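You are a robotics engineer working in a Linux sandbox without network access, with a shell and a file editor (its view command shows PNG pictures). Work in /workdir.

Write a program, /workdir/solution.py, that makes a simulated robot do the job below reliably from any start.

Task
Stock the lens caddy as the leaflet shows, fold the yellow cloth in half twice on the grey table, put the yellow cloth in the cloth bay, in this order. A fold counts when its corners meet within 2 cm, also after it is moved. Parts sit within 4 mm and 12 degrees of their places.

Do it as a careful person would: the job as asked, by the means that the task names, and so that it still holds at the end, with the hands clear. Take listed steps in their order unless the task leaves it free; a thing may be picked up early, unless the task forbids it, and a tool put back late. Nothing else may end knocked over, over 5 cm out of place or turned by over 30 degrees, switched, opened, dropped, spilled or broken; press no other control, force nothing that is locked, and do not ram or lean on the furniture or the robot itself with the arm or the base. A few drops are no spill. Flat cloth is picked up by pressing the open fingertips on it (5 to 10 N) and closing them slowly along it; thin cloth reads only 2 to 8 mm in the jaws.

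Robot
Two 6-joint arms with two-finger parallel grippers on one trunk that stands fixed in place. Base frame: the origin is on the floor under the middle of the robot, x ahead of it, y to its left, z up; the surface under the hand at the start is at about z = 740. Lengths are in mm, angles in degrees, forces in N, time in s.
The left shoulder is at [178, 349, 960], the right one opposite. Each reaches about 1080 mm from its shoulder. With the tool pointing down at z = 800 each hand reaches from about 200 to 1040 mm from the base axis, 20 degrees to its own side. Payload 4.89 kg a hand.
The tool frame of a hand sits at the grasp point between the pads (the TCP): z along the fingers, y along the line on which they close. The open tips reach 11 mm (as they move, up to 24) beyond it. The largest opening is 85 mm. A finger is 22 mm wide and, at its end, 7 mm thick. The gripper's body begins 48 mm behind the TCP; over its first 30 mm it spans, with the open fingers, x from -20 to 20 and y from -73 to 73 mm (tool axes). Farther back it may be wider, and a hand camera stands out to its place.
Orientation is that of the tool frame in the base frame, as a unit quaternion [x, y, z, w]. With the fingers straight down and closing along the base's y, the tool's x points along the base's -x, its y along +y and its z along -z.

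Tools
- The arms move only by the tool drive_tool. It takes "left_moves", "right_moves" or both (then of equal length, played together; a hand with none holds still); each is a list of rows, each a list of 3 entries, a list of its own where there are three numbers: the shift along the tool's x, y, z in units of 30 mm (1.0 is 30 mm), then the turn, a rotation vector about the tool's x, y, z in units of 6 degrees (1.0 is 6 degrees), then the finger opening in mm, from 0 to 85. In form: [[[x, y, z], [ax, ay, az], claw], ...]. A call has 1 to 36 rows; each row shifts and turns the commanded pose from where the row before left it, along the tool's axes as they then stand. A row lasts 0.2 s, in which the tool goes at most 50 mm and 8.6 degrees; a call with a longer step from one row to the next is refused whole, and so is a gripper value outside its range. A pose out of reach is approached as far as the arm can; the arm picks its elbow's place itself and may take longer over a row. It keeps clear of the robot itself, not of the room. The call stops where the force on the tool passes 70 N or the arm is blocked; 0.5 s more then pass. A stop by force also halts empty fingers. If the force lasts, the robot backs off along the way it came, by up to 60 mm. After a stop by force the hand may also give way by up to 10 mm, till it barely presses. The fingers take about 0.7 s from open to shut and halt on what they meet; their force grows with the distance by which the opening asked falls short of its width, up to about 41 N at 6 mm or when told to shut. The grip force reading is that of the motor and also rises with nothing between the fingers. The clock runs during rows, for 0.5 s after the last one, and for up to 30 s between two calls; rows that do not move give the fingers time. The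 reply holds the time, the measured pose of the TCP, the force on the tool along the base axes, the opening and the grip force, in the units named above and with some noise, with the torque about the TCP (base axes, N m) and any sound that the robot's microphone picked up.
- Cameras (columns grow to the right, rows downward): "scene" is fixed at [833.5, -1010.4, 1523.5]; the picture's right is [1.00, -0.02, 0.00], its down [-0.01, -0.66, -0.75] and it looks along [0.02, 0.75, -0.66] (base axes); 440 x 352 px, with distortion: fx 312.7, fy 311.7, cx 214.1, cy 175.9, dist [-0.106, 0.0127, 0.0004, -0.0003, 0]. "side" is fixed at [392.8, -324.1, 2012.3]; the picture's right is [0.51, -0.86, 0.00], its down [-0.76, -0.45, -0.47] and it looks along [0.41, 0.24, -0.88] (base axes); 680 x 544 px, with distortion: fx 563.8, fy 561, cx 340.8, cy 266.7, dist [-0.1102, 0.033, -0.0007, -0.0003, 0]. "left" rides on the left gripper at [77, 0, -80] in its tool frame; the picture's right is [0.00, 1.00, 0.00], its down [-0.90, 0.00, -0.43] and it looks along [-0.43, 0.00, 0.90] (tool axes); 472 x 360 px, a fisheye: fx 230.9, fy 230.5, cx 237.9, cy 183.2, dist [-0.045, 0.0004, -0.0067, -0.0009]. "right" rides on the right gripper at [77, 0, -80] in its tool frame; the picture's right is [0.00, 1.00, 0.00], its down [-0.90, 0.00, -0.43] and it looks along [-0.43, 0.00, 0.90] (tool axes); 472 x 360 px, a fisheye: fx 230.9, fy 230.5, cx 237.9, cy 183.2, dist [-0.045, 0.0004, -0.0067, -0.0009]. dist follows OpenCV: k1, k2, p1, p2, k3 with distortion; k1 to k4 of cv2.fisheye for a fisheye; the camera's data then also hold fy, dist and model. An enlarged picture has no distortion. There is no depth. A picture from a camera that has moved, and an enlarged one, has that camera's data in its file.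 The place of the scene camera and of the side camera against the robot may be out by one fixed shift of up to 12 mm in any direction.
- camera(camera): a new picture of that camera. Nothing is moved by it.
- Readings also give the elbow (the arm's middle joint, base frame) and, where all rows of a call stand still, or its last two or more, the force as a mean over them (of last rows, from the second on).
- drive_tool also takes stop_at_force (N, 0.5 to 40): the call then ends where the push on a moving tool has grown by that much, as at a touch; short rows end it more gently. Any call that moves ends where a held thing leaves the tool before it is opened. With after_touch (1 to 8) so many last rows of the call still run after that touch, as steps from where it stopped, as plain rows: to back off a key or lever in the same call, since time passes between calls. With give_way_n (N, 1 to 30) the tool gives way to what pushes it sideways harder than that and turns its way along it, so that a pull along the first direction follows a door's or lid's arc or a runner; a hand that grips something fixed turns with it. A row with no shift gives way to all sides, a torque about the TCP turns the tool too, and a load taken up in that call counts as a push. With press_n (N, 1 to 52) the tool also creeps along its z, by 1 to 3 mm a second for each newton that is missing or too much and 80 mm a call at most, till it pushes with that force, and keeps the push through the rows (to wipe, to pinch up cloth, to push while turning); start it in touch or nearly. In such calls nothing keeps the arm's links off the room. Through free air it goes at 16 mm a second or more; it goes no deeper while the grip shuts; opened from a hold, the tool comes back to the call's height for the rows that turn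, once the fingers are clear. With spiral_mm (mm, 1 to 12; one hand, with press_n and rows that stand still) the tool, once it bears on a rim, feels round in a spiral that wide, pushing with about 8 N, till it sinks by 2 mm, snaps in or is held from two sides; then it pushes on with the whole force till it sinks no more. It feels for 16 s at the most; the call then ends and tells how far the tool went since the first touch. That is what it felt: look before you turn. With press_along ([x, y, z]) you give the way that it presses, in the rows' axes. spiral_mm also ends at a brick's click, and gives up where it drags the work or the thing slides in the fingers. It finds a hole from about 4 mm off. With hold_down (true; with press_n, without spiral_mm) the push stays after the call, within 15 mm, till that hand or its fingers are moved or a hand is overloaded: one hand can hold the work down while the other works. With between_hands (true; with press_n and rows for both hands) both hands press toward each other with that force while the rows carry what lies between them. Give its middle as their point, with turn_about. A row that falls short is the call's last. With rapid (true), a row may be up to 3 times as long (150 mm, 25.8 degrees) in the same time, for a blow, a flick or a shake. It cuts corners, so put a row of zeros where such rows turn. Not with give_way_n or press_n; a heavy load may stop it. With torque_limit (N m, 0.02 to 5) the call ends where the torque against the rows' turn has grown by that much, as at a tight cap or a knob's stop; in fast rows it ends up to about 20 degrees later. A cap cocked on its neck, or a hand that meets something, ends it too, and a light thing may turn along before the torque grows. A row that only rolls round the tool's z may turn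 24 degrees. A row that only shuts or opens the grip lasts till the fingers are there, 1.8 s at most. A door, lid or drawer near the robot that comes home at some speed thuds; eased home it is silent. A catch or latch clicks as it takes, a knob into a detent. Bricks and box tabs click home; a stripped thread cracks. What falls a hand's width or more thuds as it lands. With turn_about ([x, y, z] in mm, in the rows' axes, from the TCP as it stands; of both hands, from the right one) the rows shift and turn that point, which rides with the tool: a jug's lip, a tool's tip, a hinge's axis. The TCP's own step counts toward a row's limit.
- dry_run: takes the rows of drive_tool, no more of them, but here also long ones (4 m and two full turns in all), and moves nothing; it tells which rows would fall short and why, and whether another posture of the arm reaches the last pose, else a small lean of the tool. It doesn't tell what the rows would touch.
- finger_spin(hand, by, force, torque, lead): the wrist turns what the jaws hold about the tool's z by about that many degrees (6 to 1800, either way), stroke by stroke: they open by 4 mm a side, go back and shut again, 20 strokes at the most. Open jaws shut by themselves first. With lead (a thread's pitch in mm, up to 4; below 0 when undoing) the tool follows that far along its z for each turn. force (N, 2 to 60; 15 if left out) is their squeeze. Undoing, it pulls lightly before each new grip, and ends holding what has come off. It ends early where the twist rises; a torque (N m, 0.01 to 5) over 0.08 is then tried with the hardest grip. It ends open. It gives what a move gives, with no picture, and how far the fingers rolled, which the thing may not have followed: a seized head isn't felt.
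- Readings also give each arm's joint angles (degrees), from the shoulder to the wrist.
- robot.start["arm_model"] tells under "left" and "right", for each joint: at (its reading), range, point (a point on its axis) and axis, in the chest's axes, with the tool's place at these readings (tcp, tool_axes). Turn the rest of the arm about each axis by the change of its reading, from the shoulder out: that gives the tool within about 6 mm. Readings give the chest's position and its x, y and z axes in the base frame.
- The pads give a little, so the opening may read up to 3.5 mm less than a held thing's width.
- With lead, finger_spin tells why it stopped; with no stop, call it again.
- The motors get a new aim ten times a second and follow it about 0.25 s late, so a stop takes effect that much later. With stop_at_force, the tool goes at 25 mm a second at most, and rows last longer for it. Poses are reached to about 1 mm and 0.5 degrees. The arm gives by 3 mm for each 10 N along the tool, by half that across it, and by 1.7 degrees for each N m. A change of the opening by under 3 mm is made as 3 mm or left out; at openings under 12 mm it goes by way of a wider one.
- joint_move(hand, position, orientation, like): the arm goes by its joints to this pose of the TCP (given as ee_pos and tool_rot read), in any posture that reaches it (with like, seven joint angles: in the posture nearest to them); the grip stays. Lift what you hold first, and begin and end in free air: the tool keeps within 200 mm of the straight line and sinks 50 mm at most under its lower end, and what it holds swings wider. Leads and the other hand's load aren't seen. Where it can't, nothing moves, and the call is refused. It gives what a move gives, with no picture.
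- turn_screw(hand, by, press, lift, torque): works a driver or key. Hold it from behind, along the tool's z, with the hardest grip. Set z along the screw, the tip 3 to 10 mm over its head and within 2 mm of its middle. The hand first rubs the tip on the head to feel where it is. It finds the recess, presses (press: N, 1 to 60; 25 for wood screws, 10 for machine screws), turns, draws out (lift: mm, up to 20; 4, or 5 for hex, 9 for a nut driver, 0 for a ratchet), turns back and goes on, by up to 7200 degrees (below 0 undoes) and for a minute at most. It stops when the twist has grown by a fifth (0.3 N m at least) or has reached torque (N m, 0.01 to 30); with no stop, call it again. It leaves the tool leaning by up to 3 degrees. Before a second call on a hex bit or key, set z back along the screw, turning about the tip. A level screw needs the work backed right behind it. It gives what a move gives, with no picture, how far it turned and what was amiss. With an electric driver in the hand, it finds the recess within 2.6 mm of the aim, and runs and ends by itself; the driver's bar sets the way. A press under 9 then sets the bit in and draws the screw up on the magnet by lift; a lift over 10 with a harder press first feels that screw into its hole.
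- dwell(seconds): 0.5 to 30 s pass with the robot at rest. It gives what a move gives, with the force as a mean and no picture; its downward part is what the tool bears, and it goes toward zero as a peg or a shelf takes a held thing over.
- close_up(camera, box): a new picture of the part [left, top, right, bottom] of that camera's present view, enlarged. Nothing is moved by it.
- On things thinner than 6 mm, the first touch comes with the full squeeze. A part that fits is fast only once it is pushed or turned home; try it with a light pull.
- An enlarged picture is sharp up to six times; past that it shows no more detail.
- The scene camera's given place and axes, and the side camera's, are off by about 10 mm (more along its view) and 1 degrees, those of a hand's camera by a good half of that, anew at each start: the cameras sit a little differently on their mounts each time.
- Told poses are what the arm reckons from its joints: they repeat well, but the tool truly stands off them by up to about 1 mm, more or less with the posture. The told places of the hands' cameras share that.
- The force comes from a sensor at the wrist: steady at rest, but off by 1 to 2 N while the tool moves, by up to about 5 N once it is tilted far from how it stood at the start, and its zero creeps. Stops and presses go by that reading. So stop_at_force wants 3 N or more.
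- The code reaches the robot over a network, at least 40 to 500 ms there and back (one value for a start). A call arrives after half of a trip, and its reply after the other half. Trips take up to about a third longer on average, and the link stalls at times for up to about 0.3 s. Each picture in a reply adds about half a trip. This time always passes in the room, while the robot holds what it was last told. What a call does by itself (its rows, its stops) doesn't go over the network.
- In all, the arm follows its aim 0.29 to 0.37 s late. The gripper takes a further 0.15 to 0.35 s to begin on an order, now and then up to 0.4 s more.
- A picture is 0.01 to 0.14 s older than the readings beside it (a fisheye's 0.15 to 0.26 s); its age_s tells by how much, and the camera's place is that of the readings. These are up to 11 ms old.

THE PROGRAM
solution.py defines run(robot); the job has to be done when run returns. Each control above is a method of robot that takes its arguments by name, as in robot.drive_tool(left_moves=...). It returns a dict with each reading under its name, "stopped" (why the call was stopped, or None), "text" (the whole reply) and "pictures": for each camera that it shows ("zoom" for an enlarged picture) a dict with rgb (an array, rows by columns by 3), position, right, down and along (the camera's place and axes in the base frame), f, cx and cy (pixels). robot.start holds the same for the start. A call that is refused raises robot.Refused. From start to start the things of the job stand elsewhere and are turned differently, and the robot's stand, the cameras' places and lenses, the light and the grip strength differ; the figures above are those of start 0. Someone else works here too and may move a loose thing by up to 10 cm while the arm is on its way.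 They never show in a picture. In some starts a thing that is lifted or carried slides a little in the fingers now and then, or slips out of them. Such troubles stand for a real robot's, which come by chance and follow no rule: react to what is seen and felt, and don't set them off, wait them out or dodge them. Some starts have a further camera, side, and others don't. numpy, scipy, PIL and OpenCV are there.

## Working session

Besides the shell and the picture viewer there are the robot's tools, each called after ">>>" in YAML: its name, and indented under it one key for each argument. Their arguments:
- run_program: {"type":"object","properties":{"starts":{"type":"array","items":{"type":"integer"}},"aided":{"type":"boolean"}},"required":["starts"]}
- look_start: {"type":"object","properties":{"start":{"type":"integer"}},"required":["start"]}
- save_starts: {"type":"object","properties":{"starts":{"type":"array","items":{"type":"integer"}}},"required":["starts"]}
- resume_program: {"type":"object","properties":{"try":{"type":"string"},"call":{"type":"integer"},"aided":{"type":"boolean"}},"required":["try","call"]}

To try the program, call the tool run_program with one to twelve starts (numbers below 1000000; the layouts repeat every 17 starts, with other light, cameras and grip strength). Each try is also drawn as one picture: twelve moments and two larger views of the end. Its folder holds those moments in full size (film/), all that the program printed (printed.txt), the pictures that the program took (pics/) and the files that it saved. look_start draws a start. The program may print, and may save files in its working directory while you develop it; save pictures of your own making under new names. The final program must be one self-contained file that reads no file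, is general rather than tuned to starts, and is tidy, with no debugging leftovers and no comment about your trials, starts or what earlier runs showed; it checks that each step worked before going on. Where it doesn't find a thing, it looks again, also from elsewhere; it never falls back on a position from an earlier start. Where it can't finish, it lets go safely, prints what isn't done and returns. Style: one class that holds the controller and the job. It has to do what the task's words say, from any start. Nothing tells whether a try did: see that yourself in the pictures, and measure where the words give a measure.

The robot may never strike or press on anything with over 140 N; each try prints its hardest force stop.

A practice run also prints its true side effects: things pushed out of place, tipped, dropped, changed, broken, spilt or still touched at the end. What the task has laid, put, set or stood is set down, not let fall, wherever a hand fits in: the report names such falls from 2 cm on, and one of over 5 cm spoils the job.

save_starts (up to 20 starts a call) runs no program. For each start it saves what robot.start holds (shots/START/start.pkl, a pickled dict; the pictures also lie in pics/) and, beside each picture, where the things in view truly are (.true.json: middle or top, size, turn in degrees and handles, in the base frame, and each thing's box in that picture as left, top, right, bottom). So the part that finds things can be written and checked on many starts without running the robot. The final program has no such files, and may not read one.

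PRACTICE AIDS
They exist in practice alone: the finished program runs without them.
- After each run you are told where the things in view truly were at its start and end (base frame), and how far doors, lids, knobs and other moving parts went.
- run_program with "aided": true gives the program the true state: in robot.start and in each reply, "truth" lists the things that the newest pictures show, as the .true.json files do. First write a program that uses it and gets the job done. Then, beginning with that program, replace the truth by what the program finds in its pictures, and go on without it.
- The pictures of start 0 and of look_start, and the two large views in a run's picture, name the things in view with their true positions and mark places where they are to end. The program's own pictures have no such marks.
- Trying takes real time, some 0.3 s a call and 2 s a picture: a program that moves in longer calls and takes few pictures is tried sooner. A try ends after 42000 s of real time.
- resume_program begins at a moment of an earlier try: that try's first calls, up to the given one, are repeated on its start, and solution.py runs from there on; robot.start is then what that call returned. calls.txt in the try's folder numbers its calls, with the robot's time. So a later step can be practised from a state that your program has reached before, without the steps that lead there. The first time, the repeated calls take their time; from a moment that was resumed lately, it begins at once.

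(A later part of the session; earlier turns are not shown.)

```bash
cd /workdir && cat src/60_cloth_see.py src/65_cloth_hands.py
```

```text
    # ---------------------------------------------------------- seeing the cloth

    def spot_cloth(self, pictures):
        """Points all over the cloth, roughly; none if the pictures don't show it."""
        grid = self.plane(self.table[0], self.table[1], 8.0, TABLE_Z + 20)
        yellow = self.share(pictures, [self.coloured(picture, "yellow") for picture in pictures], grid)[0]
        return grid[ndimage.binary_opening(yellow > 0.5, iterations=2)]

    def cloth_mask(self, picture, pixels, least):
        """Which of a grid of pixels show the largest yellow patch; None if it has fewer than so many."""
        yellow = self.sample(self.coloured(picture, "yellow"), pixels) > 0.5
        patches = ndimage.label(ndimage.binary_opening(ndimage.binary_closing(yellow, iterations=2)))[0]
        sizes = np.bincount(patches.ravel(), minlength=2)[1:]
        if sizes.max() < least:
            return None
        mask = ndimage.binary_fill_holes(patches == 1 + sizes.argmax())
        tone = self.sample(picture["tone"], pixels)
        tint = 1 - tone[..., 2] / np.maximum(tone[..., 0], 0.05)
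        mask = (ndimage.binary_erosion(mask, iterations=3)
                | ndimage.binary_dilation(mask, iterations=2) & (tint > 0.62 * np.median(tint[mask])))
        return ndimage.gaussian_filter(mask.astype(float), 1.0) > 0.5

    def trace(self, picture, low, high):
        """The cloth as a picture shows it from above, mapped at 1 mm to the pixel between two places; or None.

        depth is the distance from its outline, positive inside, and rough how much it is creased.
        """
        grid = self.plane(low, high, 1.0, self.ground((low + high) / 2) + 2)
        pixels = self.project(picture, grid)
        tone = self.sample(picture["tone"], pixels)
        mask = self.cloth_mask(picture, pixels, 0.07 * CLOTH ** 2)
        if mask is None:
            return None
        outline = max(cv2.findContours(mask.astype(np.uint8), cv2.RETR_EXTERNAL, cv2.CHAIN_APPROX_NONE)[0], key=len)
        outline = ndimage.gaussian_filter1d(outline[:, 0, ::-1].astype(float), 1.5, axis=0, mode="wrap")
        run = np.cumsum(np.linalg.norm(outline - np.roll(outline, 1, 0), axis=1))
        outline = np.stack([np.interp(np.arange(0, run[-1], 1.0), run, axis, period=run[-1]) for axis in outline.T], -1)
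        depth = ndimage.distance_transform_edt(mask) - ndimage.distance_transform_edt(~mask)
        shade = np.log(tone[..., :2].mean(-1) + 0.05)
        rough = ndimage.gaussian_gradient_magnitude(shade, 2.0) * (depth > 5)
        shown = ndimage.binary_erosion(self.sample(picture["open"], pixels) > 0.99)
        return dict(grid=grid, origin=grid[0, 0, :2], depth=depth, rough=rough, outline=outline + grid[0, 0, :2],
                    middle=grid[mask].mean(0), area=mask.sum() / CLOTH ** 2, whole=shown[depth > -4].all(),
                    eye=picture["eye"])

    def relief(self, pictures, grid):
        """How high the cloth stands over a grid: the level at which its weave matches in neighbouring pictures."""
        levels = np.arange(-7.5, 50, 1.5)
        layers = [np.dstack([np.log(picture["rgb"][..., :2].mean(-1) + 8),
                             picture["open"] * self.coloured(picture, "yellow")]) for picture in pictures]
        costs = []
        for level in levels:
            weaves, missed = [], 0.0
            for picture, layer in zip(pictures, layers):
                shade, yellow = cv2.split(self.sample(layer, self.project(picture, grid + level * UP)))
                weave = ndimage.gaussian_filter(shade, 1.0) - ndimage.gaussian_filter(shade, (1.0, 3.5))
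                weaves.append(weave / np.sqrt(cv2.GaussianBlur(weave ** 2, (0, 0), 3.0) + 1e-6))
                missed += (1 - yellow) / len(pictures)
            costs.append(cv2.GaussianBlur(np.var(weaves, 0) + 0.6 * missed, (0, 0), 4.0))
        best = np.clip(np.argmin(costs, 0), 1, len(levels) - 2)
        below, at, above = np.take_along_axis(np.array(costs), np.array([best - 1, best, best + 1]), 0)
        height = levels[best] + 1.5 * np.clip((below - above) / np.maximum(2 * (below + above - 2 * at), 1e-6), -1, 1)
        glare = self.sample(pictures[0]["rgb"][..., 0], self.project(pictures[0], grid)) > 250
        sure = (at < 0.62 * np.median(costs, 0)) & (ndimage.uniform_filter(1.0 * glare, 15) < 0.4)
        return np.where(sure, height, 0.0)

    def mapped(self, cloth, key, points):
        """The values of one of the cloth's maps at these points."""
        return self.sample(cloth[key], (np.asarray(points)[..., :2] - cloth["origin"])[..., ::-1], -300.0)

    def bends(self, cloth, arm):
        """The angle at each point of the outline between the points that far along it on both sides."""
        outline = cloth["outline"]
        ahead, behind = (self.unit(np.roll(outline, shift, 0) - outline) for shift in (-arm, arm))
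        angles = np.degrees(np.arccos(np.clip(np.sum(ahead * behind, -1), -1, 1)))
        return np.where(self.mapped(cloth, "depth", outline + 11 * self.unit(ahead + behind)) > 0, angles, 180)

    def vertices(self, cloth):
        """The outline's corners, each with its place, its angle and the ends of its two straight sides.

        clean tells how flat and square it is, and trust how likely it is a corner of the cloth itself:
        those are sharp, where a fold is round, and often have a whole side of the cloth beside them.
        """
        outline, angles = cloth["outline"], self.bends(cloth, 22)
        tips = np.clip(ndimage.minimum_filter1d(self.bends(cloth, 6), 17, mode="wrap"), 100, 150)
        found = []
        for index in np.flatnonzero((angles == ndimage.minimum_filter1d(angles, 41, mode="wrap")) & (angles < 145)):
            place, ways, ends = outline[index], [], []
            for way in (1, -1):
                side = np.roll(outline, -index, 0)[::way][4:int(1.1 * CLOTH)]
                ways.append(self.unit(side[30:50].mean(0) - side[:12].mean(0)))
                lengths = [length for length in range(10, len(side), 3)
                           if self.bow(side[:length]) < 2.5 + 0.035 * length]
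                ends.append(side[max(lengths, default=10)])
            angle = np.degrees(np.arccos(ways[0] @ ways[1]))
            patch = self.plane((6, 6), (56, 56), 2.0, 0)[..., :2].reshape(-1, 2)
            rough = np.percentile(self.mapped(cloth, "rough", place + patch[patch.sum(1) < 70] @ ways), 95)
            runs = np.linalg.norm(ends - place, axis=1)
            clean = np.exp(-((angle - 90) / 24) ** 2 - (rough / 0.022) ** 2) * min(1.0, runs.min() / 60)
            whole = np.exp(-((runs - 0.97 * CLOTH) / 20) ** 2).max()
            odds = np.exp((116 - tips[index]) / 10 + 1.7 * whole + 1.9 * clean + 0.09 * max(0, 75 - angle))
            found.append(dict(place=place, angle=angle, ends=ends, clean=clean, trust=odds / (1 + odds)))
        return found

    def bow(self, line):
        """How far a line of points strays from the chord between its ends."""
        along = self.unit(line[-1] - line[0])
        return np.abs((line - line[0]) @ [-along[1], along[0]]).max()

    def see_cloth(self, near):
        """Looks down on the cloth near a place till it is wholly in view; returns its map, or None."""
        hands = HANDS if self.ground(near) > TABLE_Z else HANDS[::-1]
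        for hand, distance in ((hands[0], 370), (hands[0], 370), (hands[0], 450), (hands[1], 450)):
            middle = np.r_[near[:2], self.ground(near) + 2]
            poses = [self.viewpoint(hand, middle + [0, aside, 0], distance, 0) for aside in (0, 60, -60)]
            if any(pose is None for pose in poses):
                continue
            self.park(OTHER[hand])
            self.opening[hand] = 85.0
            if self.travel(hand, poses[0], rest=2):
                continue
            cloth = self.trace(self.look(hand), middle - 280, middle + 280)
            if cloth is not None and cloth["whole"]:
                low, high = cloth["outline"].min(0) - 20, cloth["outline"].max(0) + 20
                bounds = np.c_[cloth["outline"], np.full(len(cloth["outline"]), middle[2])][::10, None] + 25 * AROUND
                pictures = [self.look(hand, bounds)]
                for pose in poses[1:]:
                    self.go(hand, pose, rest=3)
                    pictures.append(self.look(hand, bounds))
                cloth = self.trace(pictures[0], low, high)
                self.keep("cloth", dict(p=pictures, t=self.truth("yellow cloth"), low=low, high=high))
            if cloth is not None and cloth["whole"]:
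                return dict(cloth, height=self.relief(pictures, cloth["grid"]))
            near = near if cloth is None else cloth["middle"]
        return None

    def leeway(self, points):
        """How far these points lie inside the free part of the table."""
        return self.sample(self.free, (points[..., :2] - self.table[0] + 200)[..., ::-1] / 4, -200.0)

    def find_cloth(self, near):
        """The cloth's map, from near a place or else from wherever on the table it lies."""
        for hand in (*HANDS[::-1], None):
            cloth = None if near is None else self.see_cloth(near)
            if cloth is not None:
                self.cl("STATE")
                return cloth
            points = self.spot_cloth(self.overview(hand)) if hand else []
            near = np.median(points, 0) if len(points) else None
        raise self.Unfinished("the cloth was not found")

    def map_room(self):
        """Maps the free part of the table and fills what stands on it with balls."""
        grid = self.plane(self.table[0] - 200, self.table[1] + 200, 4.0, TABLE_Z)
        local = self.caddy[1].inv().apply(grid.reshape(-1, 3) - self.caddy[0]).reshape(grid.shape)
        outside = (np.abs(local[..., :2]) - CADDY_HALF).max(-1)
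        free = ((grid[..., :2] > self.table[0]) & (grid[..., :2] < self.table[1])).all(-1) & (outside > 0)
        divider = (outside < 0) & (np.abs(local[..., 1] - BAY_MIDDLE[1] + BAY_HALF[1] + 2) < 2)
        walls = (np.abs(outside + 2) < 2) | divider
        balls = [np.insert(grid[walls][::3] + (CADDY_TOP - 5) * UP, 3, 5.0, axis=1)]
        for name, (foot, rotation) in self.parts.items():
            radius = PARTS[name]["hole"][2]
            axis = np.linspace(radius, self.height(name) - radius / 2, 5)[:, None] * rotation.apply(UP)
            balls.append(np.insert(foot + axis, 3, radius + 2, axis=1))
            free &= np.linalg.norm(grid[..., :2] - foot[:2], axis=-1) > radius + 10
        if self.leaflet is not None:
            behind, aside, _ = np.moveaxis(grid - self.leaflet, -1, 0)
            free &= (behind < -8) | (behind > EASEL_DEPTH) | (np.abs(aside) > EASEL_HALF + 8)
            board = [self.leaflet + [6, y, 4] + share * EASEL_TOP for share in np.linspace(0, 1, 13)
                     for y in np.linspace(8 - EASEL_HALF, EASEL_HALF - 8, 15)]
            balls.append(np.insert(board, 3, 22.0, axis=1))
        self.free = 4 * (ndimage.distance_transform_edt(free) - ndimage.distance_transform_edt(~free))
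        self.clutter = np.vstack(balls)

    # -------------------------------------------------------- handling the cloth

    def pinch_options(self, place, yaw, opening, cost=0.0):
        """Costs and poses at which the open fingertips stand on both sides of a place, at any pitch."""
        options, place = [], np.r_[place[:2], self.ground(place)]
        for pitch in range(-40, 41, 8):
            pose = np.array([0, 0, 0, yaw, pitch, 0], float)
            touch = [np.clip(pitch / 2, -7, 7), 0, self.tip_length(opening) + 1.5]
            pose[:3] = place - self.attitude(pose).apply(touch)
            options.append((cost + abs(pitch) / 6 + pitch ** 2 / 150, pose))
        return options

    def corner_options(self, hand, cloth, place, inward):
        """Pinches, at every yaw, as near to a place on the outline as can be; best with their ridge along a way inward.

        Both fingertips have to stand on the cloth unless it is bunched up between them.
        """
        spots = self.plane(place - 70, place + 70, 2.0, 0).reshape(-1, 3)
        spots = spots[(self.mapped(cloth, "depth", spots) > 7) & (spots[:, 0] > self.table[0][0] + 22)]
        bunched = self.mapped(cloth, "height", spots) > 9
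        costs = np.linalg.norm(spots[:, :2] - place, axis=1) / 2
        costs += 0.7 * np.maximum(0, 14 - self.mapped(cloth, "depth", spots))
        costs += sum(25 * (np.linalg.norm(spots[:, :2] - miss[:2], axis=1) < 26) for miss in self.missed)
        low = self.clutter[self.clutter[:, 2] < TABLE_Z + CADDY_TOP]
        costs += 3 * np.maximum(0, 36 - np.linalg.norm(spots[:, None, :2] - low[:, :2], axis=-1).min(1))
        options = []
        for askew in range(-180, 180, 15) if len(spots) else ():
            yaw = self.wrap(self.heading(inward) + askew, self.bearing(hand, place))
            pads = self.turn(yaw).apply([[0, PINCH / 2 + 3, 0], [0, -PINCH / 2 - 3, 0]])
            short = np.maximum(0, 7 - self.mapped(cloth, "depth", spots[:, None] + pads).min(1))
            total = costs + np.where(short < 3.5, 0.7 * short, np.where(bunched, 6.0, 100.0))
            cost = total.min() + 9 * np.sin(np.radians(askew)) ** 2 + abs(askew) / 30 + 4 * (askew != 0)
            options += self.pinch_options(spots[total.argmin()], yaw, PINCH, cost) if total.min() < 100 else []
        return options

    def unshifted(self, hand, cloth):
        """Whether a hand's camera shows the cloth where it was mapped."""
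        picture = self.look(hand)
        yellow = self.coloured(picture, "yellow")
        # Where it is overexposed, the cloth looks as white as the table.
        picture["open"] *= yellow | (picture["rgb"][..., :2].min(-1) < 236)
        grid = self.plane(self.tips(hand) - 90, self.tips(hand) + 90, 3.0, TABLE_Z + 3)
        yellow, shown = self.share([picture], [yellow], grid)
        depth = self.mapped(cloth, "depth", grid)
        blur = np.percentile(cloth["height"][cloth["depth"] > 5], 95)
        inside, outside = (shown > 0) & (depth > 8 + blur / 2), (shown > 0) & (depth < -12 - 1.5 * blur)
        wrong = np.sum(inside & (yellow < 0.5)) + np.sum(outside & (yellow > 0.5))
        self.note("unshifted", hand, wrong, inside.sum(), picture=picture if wrong > 20 else None)
        return wrong < 40 + 0.12 * inside.sum()

    def outside(self, hand, pose, middle, rise):
        """The pose raised, and drawn away from the middle between the hands as far as there is room."""
        away = np.r_[(pose[:2] - middle[:2]) / max(50.0, np.linalg.norm(pose[:2] - middle[:2])), 0, 0, 0, 0]
        options = [(-by, self.raised(pose, rise) + by * away) for by in (40, 20)]
        return next(self.allowed(hand, options, (0,)), (0, self.raised(pose, rise)))[1]

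    def pinch(self, cloth, poses, heading, opening, anchor=None):
        """Pinches the cloth up with one hand or both, to draw it off along a heading; tells whether they hold it.

        While the jaws shut, the fingertips on the side of the anchor, a place, stand still.
        """
        across = self.turn(heading).apply([0, 1, 0])
        middle = np.mean([pose[:3] for pose in poses.values()], 0)
        self.opening.update({hand: opening for hand in poses})
        if not (self.assemble({hand: self.outside(hand, pose, middle, HOVER) for hand, pose in poses.items()})
                and not self.move({hand: [self.raised(pose, 45)] for hand, pose in poses.items()}, step=25.0, rest=2)
                and all(self.unshifted(hand, cloth) for hand in poses)):
            return False
        self.move({hand: [self.raised(pose, 20)] for hand, pose in poses.items()}, step=15.0)
        self.move({hand: [self.raised(pose, 2)] for hand, pose in poses.items()}, step=5.0, stop_at_force=5)
        self.facing = heading
        for hand, pose in poses.items():
            inward = 0 * UP if anchor is None else self.unit(np.r_[anchor[:2] - self.tips(hand)[:2], 0])
            self.pinched[hand] = dict(side=np.sign((pose[:3] - middle) @ across), twist=pose[3] - heading,
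                                      pitch=pose[4], slide=self.turn(-pose[3]).apply(inward) * [0, 1, 0])
        self.gather(np.r_[opening, opening, np.arange(opening - 5, 0, -5), 0, 0, 0], 7)
        self.note("pinched", *[x for hand in poses for x in (hand, self.pose(hand), self.pose(hand)[:3] - poses[hand][:3], self.width(hand))])
        self.move({hand: [self.raised(self.pose(hand), 15)] for hand in poses}, step=8.0)
        self.missed += [pose[:3] for hand, pose in poses.items() if not self.grips(hand)]
        return self.holds_cloth()

    def gather(self, openings, press):
        """Takes the jaws through these openings with their tips pressed on the cloth, each hand along its slide."""
        rows = {}
        for hand, grip in self.pinched.items():
            pose = self.pose(hand)
            way = self.attitude(pose).inv().apply(self.turn(pose[3]).apply(grip["slide"]))
            changes = np.diff(openings, prepend=self.opening[hand])
            rows[hand] = [[(-way * change / 60).tolist(), [0, 0, 0], float(opening)]
                          for opening, change in zip(openings, changes)]
            self.opening[hand] = float(openings[-1])
        self.drive(rows, press_n=press)

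    def grips(self, hand):
        return self.width(hand) > 0.6

    def holds_cloth(self):
        return all(self.grips(hand) for hand in self.pinched or self.clamped)

    def hold(self):
        """The middle between the pinching fingertips, and their span."""
        tips = np.array([self.tips(hand) for hand in self.pinched])
        return tips.mean(0), np.linalg.norm(tips[0] - tips[-1])

    def stance(self, middle, heading, span, grips=None):
        """The cost and the poses, leaning as little as they may, of holding the cloth in this way."""
        options = {}
        for hand, grip in (grips or self.pinched).items():
            place = middle + self.turn(heading).apply([0, grip["side"] * span / 2, 0])
            wanted = heading + grip["twist"]
            yaw = np.clip(wanted, *(self.bearing(hand, place) + np.array([-145, 145])))
            sideways = 1.5 if place[2] > TABLE_Z + 35 else 6.0
            options[hand] = [(np.hypot(pitch - grip["pitch"], sideways * roll) / 3 + abs(wanted - yaw),
                              self.tips_at(place, yaw, pitch, roll))
                             for pitch, roll in LEANS if sideways * abs(roll) < 150]
        return self.easiest(options)

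    @staticmethod
    def stages(stations):
        """The stations after the first, with more between them; closest together where things on the table are near."""
        stations, stages = [np.r_[station] for station in stations], []
        for first, second in zip(stations, stations[1:]):
            apart = 55 if min(first[2], second[2]) < TABLE_Z + CARRY else 170
            count = 1 + int(max(abs(second[3] - first[3]) / 25, np.linalg.norm(second[:3] - first[:3]) / apart))
            stages += list(np.linspace(first, second, count + 1)[1:])
        return stages

    def bring(self, *stations, **options):
        """Carries the pinched cloth through stations of middle, heading and span; tells whether it got there."""
        middle, span = self.hold()
        stages = self.stages([(middle, self.facing, span), *stations])
        ways = [self.stance(at[:3], *at[3:])[1] for at in stages]
        if None in ways:
            self.note("NO STANCE", stations)
            return False
        stopped = self.move({hand: [way[hand] for way in ways] for hand in self.pinched}, **options)
        self.facing = stages[-1][3]
        if stopped:
            self.facing += np.mean([self.pose(hand)[3] - ways[-1][hand][3] for hand in self.pinched])
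        return not stopped and self.holds_cloth()

    def stretch(self, most):
        """Draws the hands apart till the cloth between them is taut, and eases off a little."""
        middle, span = self.hold()
        poses = self.stance(middle, self.facing, most)[1]
        if poses is not None:
            self.move({hand: [pose] for hand, pose in poses.items()}, step=2.5, stop_at_force=3.5)
        middle, span = self.hold()
        self.note("stretched", span, self.now["left_force"], self.now["right_force"], self.width("left"), self.width("right"))
        return self.holds_cloth() and self.bring((middle, self.facing, span - 8), step=10.0, rest=2)

    def plan_lay(self, footprint, path, ends, headings, aim):
        """The stations along which the hanging cloth is laid on a free part of the table, or None.

        The footprint and the path, as steps ahead and up, are given from where the hands' middle
        ends, with x along their heading. It ends at one of the ends, best with the cloth near the aim;
        headings rates each heading.
        """
        plans, span = [], self.hold()[1]
        for heading, awkward in headings.items():
            turn = self.turn(heading)
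            room = self.leeway(ends[:, None] + turn.apply(footprint)).min(1)
            reach = np.linalg.norm(ends + turn.apply(footprint.mean(0)) - aim, axis=1)
            costs = 2 * np.maximum(0, 25 - room) + reach / 10 + awkward
            plans += [(costs[index], ends[index], heading) for index in np.argsort(costs)[:1 + 10 // len(headings)]]
        best = np.inf, None
        for cost, end, heading in sorted(plans, key=lambda plan: plan[0])[:10]:
            way = self.turn(heading).apply([1, 0, 0])
            stations = [(end + ahead * way + up * UP, heading, span) for ahead, up in path]
            if cost < best[0]:
                cost += sum(self.stance(*station)[0] for station in (*stations[:2], stations[-1])) / 3
                best = min(best, (cost, stations), key=lambda plan: plan[0])
        self.note("lay plan", best[0], best[1] and best[1][-1])
        return best[1]

    def lay(self, depth, half_width, awkward):
        """Lays the cloth, which hangs this deep, out by drawing it along the table; tells whether that worked."""
        footprint = self.footprint((25, half_width), (-235, max(half_width, 85)), (-depth - DRAG, 20))
        path = [(-depth - DRAG, depth + 15), (-DRAG - 20, 35), (0, LOW)]
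        ends = self.plane(self.table[0], self.table[1], 12.0, TABLE_Z).reshape(-1, 3)
        headings = {heading: awkward(heading) for heading in self.wrap(np.arange(0, 360, 15), self.facing)}
        stations = self.plan_lay(footprint, path, ends, headings, WORKPLACE)
        return (stations is not None and self.bring(stations[0], step=30.0, rest=6)
                and self.bring(*stations[1:], step=22.0, rest=2))

    def lay_over_edge(self, length, half_width, aim):
        """Lets the cloth hang down before the table and draws it in over the edge, which opens its hems.

        Tells whether that went as planned.
        """
        reach = length + 25
        footprint = self.footprint((20, half_width), (-length, half_width))
        path = [(-reach - 70, length + 40), (-reach - 55, 40), (-reach, 26), (-45, 22), (0, LOW)]
        ends = self.plane(self.table[0], self.table[1], 20.0, TABLE_Z)[0] + [reach, 0, 0]
        stations = self.plan_lay(footprint, path, ends, {self.wrap(0.0, self.facing): 0}, aim)
        return (stations is not None and self.bring(stations[0], step=30.0, rest=3)
                and self.bring(*stations[1:], step=22.0, rest=2))

    def unpinch(self, smooth):
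        """Sets the pinched cloth down, lowering it first if it still hangs, and lifts the hands off it.

        To smooth it, the fingertips press on it while they part, and come off it gently, as it is stretched then.
        Returns the place near which it lies.
        """
        (middle, span), hands = self.hold(), list(self.pinched)
        if middle[2] > self.ground(middle) + 30:
            places = self.plane(self.table[0], self.table[1], 20.0, TABLE_Z).reshape(-1, 3)
            far = np.linalg.norm(places - WORKPLACE, axis=1)
            place = places[np.argmax(np.minimum(self.leeway(places), 150) - far / 5)]
            self.note("LOWERING", middle, place)
            self.bring((np.r_[place[:2], max(middle[2], TRAVEL_Z)], self.facing, span), step=25.0)
            self.bring((place + 18 * UP, self.facing, span), step=25.0)
        middle = self.hold()[0]
        if smooth:
            self.move({hand: [self.raised(self.pose(hand), self.ground(middle) + 4 - self.tips(hand)[2])]
                       for hand in hands}, step=5.0, stop_at_force=4)
            self.cl("touch")
            room = self.apart(np.array([[*self.tips(hand), 0] for hand in hands]), self.clutter)
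            widest = np.clip(room - 16, 20, PINCH + 15)
            self.note("room", room)
            self.gather(np.r_[0, 0, 0, np.arange(12, widest - 3, 4.4), widest, widest, widest], 6)
            self.move({hand: [self.raised(self.pose(hand), 4)] for hand in hands}, step=0.6)
        else:
            self.jaws({hand: 30.0 for hand in hands}, 5)
        self.cl("opened")
        self.pinched = {}
        self.move({hand: [self.raised(self.pose(hand), 40)] for hand in hands}, step=10.0)
        self.move({hand: [self.outside(hand, self.pose(hand), middle, HOVER - 40)] for hand in hands}, step=25.0)
        return middle
```

```bash
cd /workdir && cat replay.py t93.py t94.py t90.py t91.py ed.py
```

```text
"""Offline access to the pictures of an unaided run."""
import json,glob,pickle,os,re,sys,numpy as np,cv2
src=''.join(open(f).read() for f in sorted(glob.glob('/workdir/src/[0-9]*.py')))+open('/workdir/src/dev.py').read()
exec(src)
Job.note=lambda s,*a,**k: print(*[np.round(x,2).tolist() if isinstance(x,(np.ndarray,float)) else x for x in a]) if getattr(s,'loud',0) else None
Job.keep=lambda s,*a:None
for n in 'cl pairs dev_held dev_peek dev_free dev_side dev_step'.split(): setattr(Job,n,lambda s,*a,**k:None)
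class R:
    class Refused(Exception): pass
def job(run):
    S=int(run.split('start')[1]); r=R(); r.start=pickle.load(open('/workdir/shots/%d/start.pkl'%S,'rb')); r.seen={}
    j=Job(r); j.run='/workdir/runs/'+run; j.S=S
    seen={}
    for f in glob.glob('/workdir/shots/%d/pics/*.true.json'%S):
        for t in json.load(open(f))['things']: seen[t['name']]=t
    j.seen=seen
    tb=seen['grey table']; tc=np.array(tb.get('top',tb.get('centre')))[:2]; j.table=np.array([tc-[242,585],tc+[242,585]])
    cd=seen['lens caddy']; j.caddy=np.r_[cd['centre'][:2],TABLE_Z],j.turn(cd['yaw'])
    j.files={int(os.path.basename(f).split('_')[0]):f for f in glob.glob(j.run+'/pics/*.png') if not os.path.basename(f).startswith('000')}
    f=j.run+'/mount.pkl'
    if os.path.exists(f): j.mount,j.caddy=pickle.load(open(f,'rb'))
    else:
        nums=sorted(j.files); z=[n for n in nums if 'zoom' in j.files[n]]
        first=z[0]; left=[n for n in nums if n>=first][:8]
        cal(j,'left',left)
        best=None
        later=[n for n in nums if n>left[-1]][:24]
        # the right hand's views: those aimed at the foam from a mirrored set of poses
        r0=[n for n in later if aimed(j,n)]
        cal(j,'right',r0[:8]); pickle.dump((j.mount,j.caddy),open(f,'wb'))
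    return j
def raw(j,n):
    f=j.files[n]; p=json.load(open(f[:-4]+'.json')); p={k:np.array(v) if isinstance(v,list) else v for k,v in p.items()}
    p['rgb']=np.ascontiguousarray(cv2.imread(f)[...,::-1]); return p
def aimed(j,n):
    p=j.mounted(raw(j,n),np.zeros(6)); u=j.project(p,j.foam_corners()); H,W=p['rgb'].shape[:2]
    return 'zoom' in j.files[n] and np.ptp(u,axis=0).max()>0.7*max(H,W) and (u>-40).all() and (u<[W+40,H+40]).all() or 'right' in j.files[n]
def pic(j,n,hand,opening=85.0):
    p=raw(j,n); L=j.lens[hand]
    A=np.array([p[k] for k in('right','down','along')]).T; B=np.array([L[k] for k in('right','down','along')]).T
    rot=Rotation.from_matrix(A@np.linalg.inv(B)); pose=j.pose_of(hand,p['position']-rot.apply(CAMERA_PLACE),rot)
    j.skews[hand]=[]
    out=j.develop(hand,p,pose,opening); out['pose']=pose; return out
def cal(j,hand,nums):
    matches=[]
    for n in nums:
        p=pic(j,n,hand); body,q=j.fit_caddy(p,26)
        if q>0.55: matches.append(j.match(p,j.caddy_shape,body,1.0))
    slack=[20,20,0,0,0,5,1,1,1,.12,.12,.12]
    body,q=j.solve(matches,j.caddy,slack)
    matches=[j.match(j.mounted(m['picture'],j.mount[hand]),j.caddy_shape,body,1.0) for m in matches]
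    body,q=j.solve(matches,body,slack); print('cal',j.S,hand,nums,len(matches),round(q,2),j.mount[hand].round(2),(body[0]-j.caddy[0]).round(1)); j.caddy=body
def draw(j,p,shape,body):
    im=p['rgb'].copy(); pts,_,patches=shape(p,body)
    for u in j.project(p,body[0]+body[1].apply(pts)):
        if np.abs(u).max()<5000: cv2.circle(im,(int(u[0]*16),int(u[1]*16)),14,(255,0,255),-1,cv2.LINE_AA,4)
    for pts in patches.values():
        for u in j.project(p,body[0]+body[1].apply(pts)): cv2.circle(im,(int(u[0]),int(u[1])),1,(0,255,0),-1)
    return im
def tiles(ims,cols,w,out='/tmp/a.png'):
    o=[]
    for im in ims:
        if im.ndim==2: im=np.dstack([im]*3)
        s=w/max(im.shape[:2]); im=cv2.resize(np.ascontiguousarray(im).astype(np.uint8),None,fx=s,fy=s,interpolation=cv2.INTER_CUBIC if s>1 else cv2.INTER_AREA)
        o.append(cv2.copyMakeBorder(im,0,w-im.shape[0],0,w-im.shape[1],0))
    while len(o)%cols: o.append(o[0]*0)
    cv2.imwrite(out,np.vstack([np.hstack(o[i:i+cols]) for i in range(0,len(o),cols)])[...,::-1])
from replay import *
import time
j=job('049_start98'); j.loud=0
name='spare lens'
ov=[pic(j,n,'left') for n in (128,130,133,135,137,139)]
j.heap=j.spot_cloth(ov)
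ways=[(h,90) for h in range(0,360,20)]+[(0,0),(0,180)]
r=PARTS[name]['hole'][2]
c=j.candidates(name,ov,ways,[r+3,FOAM_TOP+r])
for s,b in c[:8]: print(round(s,2),j.mark(name,b).round(),b[1].apply(UP).round(2))
ps=[pic(j,n,'left') for n in (174,176,178)]
# where the views were aimed
for p in ps: print(p['pose'].round(), (p['pose'][:3]+j.attitude(p['pose']).apply(280*SIGHT+CAMERA_PLACE)).round())
mark=ps[0]['pose'][:3]+j.attitude(ps[0]['pose']).apply(280*SIGHT+CAMERA_PLACE)
print('hole',j.hole(name))
ways=[(heading,90) for heading in range(0,360,10)]+[(0,0),(0,180)]
ways+=[(heading,tilt) for tilt in (15,32,50,65,78,102,115,130) for heading in range(0,360,20)]
guesses=[j.resting(name,mark,*w) for w in ways]
guesses+=[(f+l*UP,r) for f,r in guesses[:36] for l in (-18,10,20)]
shape=j.part_shape(name); t=time.time()
found=j.rate(name,ps,guesses,16,4.0); print(time.time()-t)
ims=[]
for s0,b in found[:10]:
    b0=b
    for reach in (5.,3.,1.5,1.):
        m=[j.match(p,shape,b,reach) for p in ps]; b,q=j.solve(m,b,[5,5,5,8,8,0],b[1])
    s=j.rate(name,ps,[b],0,1.5)[0][0]
    print(round(s0,2),b0[0].round(),b0[1].apply(UP).round(2),'->',b[0].round(),b[1].apply(UP).round(2),round(q,2),round(s,2),round(s*q,3))
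    if len(ims)<9: ims+=[draw(j,p,shape,b) for p in ps]
tiles(ims,3,560)
from replay import *
import time
j=job('049_start98'); j.loud=0
name='spare lens'
ps=[pic(j,n,'left') for n in (174,176,178)]
shape=j.part_shape(name); ims=[]
for x in (776,778,780,782):
  for tilt in (90,):
    b=(np.array([x,266,787.]),Rotation.from_euler('ZY',[182,tilt],degrees=True))
    print(x,[round(j.rate(name,ps,[b],0,p)[0][0],2) for p in (4.,2.5,1.5,1.)],end=' ')
    for reach in (3.,1.5,1.):
        m=[j.match(p,shape,b,reach) for p in ps]; b,q=j.solve(m,b,[5,5,5,8,8,0],b[1])
    s=j.rate(name,ps,[b],0,1.5)[0][0]
    print('->',b[0].round(),b[1].apply(UP).round(2),round(q,2),round(s,2),round(s*q,3))
    if x==778: ims+=[draw(j,p,shape,b) for p in ps]+[draw(j,pic(j,n,'left'),shape,b) for n in (144,146,148)]
tiles(ims,3,600)
import sys,re,glob,json,numpy as np
for d in sorted(glob.glob('runs/04[678]_start*')):
    try: L=open(d+'/log.txt').read().splitlines()
    except: continue
    folds=0; seq=[]
    for l in L:
        m=re.search(r'PAIRS folds (\d)',l)
        if m: folds=int(m.group(1))
        if 'STEP' in l:
            if seq and any(t=='drawn' for t,_ in seq) and f0==1 and any(t=='placed' for t,_ in seq):
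                q=dict(seq); z=q['hang'][:,2]; held=np.argsort(-z)[:2]; free=np.argsort(-z)[2:]
                free=free[np.argsort(q['placed'][free,2])]; held=held[np.argsort(q['placed'][held,2])]
                print(d[5:], 'side', 'L' if q['placed'][:,1].mean()>q['hang'][:,1].mean()-1 else 'R')
                for t,x in seq:
                    if t in('shut','hang'): print('   %-7s'%t,'free2-1',x[free[1]]-x[free[0]],'held2-1',x[held[1]]-x[held[0]])
                    elif t in('look','placed','opened','drawn'): 
                        o=q['drawn'][free[0]]*[1,1,0]+[0,0,740]
                        print('   %-7s'%t,*['%-15s'%str((x[i]-o).tolist()).replace(' ','') for i in (*free,*held)])
            seq=[]; f0=folds
        m=re.search(r'CL (\w+) (\[\[.*?\]\])',l)
        if m: seq.append((m.group(1),np.array(json.loads(m.group(2)))))
import sys,re,glob,json,numpy as np
rows=[]
for d in sorted(glob.glob('runs/04[678]_start*')):
    try: L=open(d+'/log.txt').read().splitlines()
    except: continue
    folds=0; seq=[]
    for l in L:
        m=re.search(r'PAIRS folds (\d)',l)
        if m: folds=int(m.group(1))
        if 'STEP' in l:
            if seq and any(t=='drawn' for t,_ in seq) and f0==1 and any(t=='placed' for t,_ in seq):
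                q=dict(seq); z=q['hang'][:,2]; held=np.argsort(-z)[:2]; free=np.argsort(-z)[2:]
                free=free[np.argsort(q['placed'][free,2])]; held=held[np.argsort(q['placed'][held,2])]
                x=q['drawn'][[*free,*held]].astype(float); x-=x[0]
                sgn=-1 if x[0,1]+q['drawn'][free[0],1]>cen else 1
                if np.abs(x).max()<40: rows.append((d[5:],sgn,x*[1,sgn,1]))
            seq=[]; f0=folds
        m=re.search(r'slide \w+ \S+ .*\[(\S+?),(\S+?),[^\[]*$',l)
        if m: cen=float(m.group(2))
        m=re.search(r'CL (\w+) (\[\[.*?\]\])',l)
        if m: seq.append((m.group(1),np.array(json.loads(m.group(2)))))
for n,s,x in rows: print(n,s,*['%-14s'%str(r.astype(int).tolist()).replace(' ','') for r in x[1:]])
X=np.array([x for _,_,x in rows]); X[...,2]=np.minimum(X[...,2],8)
def mp(X): return np.linalg.norm(X[:,:,None]-X[:,None],axis=-1).max((1,2))
print(X.mean(0).round(1),X.std(0).round(1))
for dx in (-4,-3,-2,-1,0):
    for dy in (0,2,3,4,6):
        Y=X.copy(); Y[:,2:]+=[dx,dy,0]; m=mp(Y); print(dx,dy,m.mean().round(1),np.sort(m)[-6:].round())
Y=X.copy(); Y[:,2:,:2]+=(X[:,:2,:2].mean(1)-X[:,2:,:2].mean(1))[:,None]; m=mp(Y); print('oracle',m.mean().round(1),np.sort(m)[-6:].round())
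import re
def sub(f,a,b):
    f='/workdir/src/'+f; s=open(f).read(); assert s.count(a)==1,(f,a,s.count(a)); open(f,'w').write(s.replace(a,b))
def cut(name):
    """remove a method from whichever file has it; returns (file, position)"""
    import glob
    for f in glob.glob('/workdir/src/[0-9]*.py'):
        s=open(f).read(); m=re.search(r'(    @staticmethod\n)?    def '+name+r'\(.*?\n\n(?=    (def |@|# -)|\Z)',s,re.S)
        if m: open(f,'w').write(s[:m.start()]+s[m.end():]); return f,m.start()
    raise KeyError(name)
def put(name,text):
    f,i=cut(name); s=open(f).read(); open(f,'w').write(s[:i]+text.strip('\n')+'\n\n'+s[i:])
```

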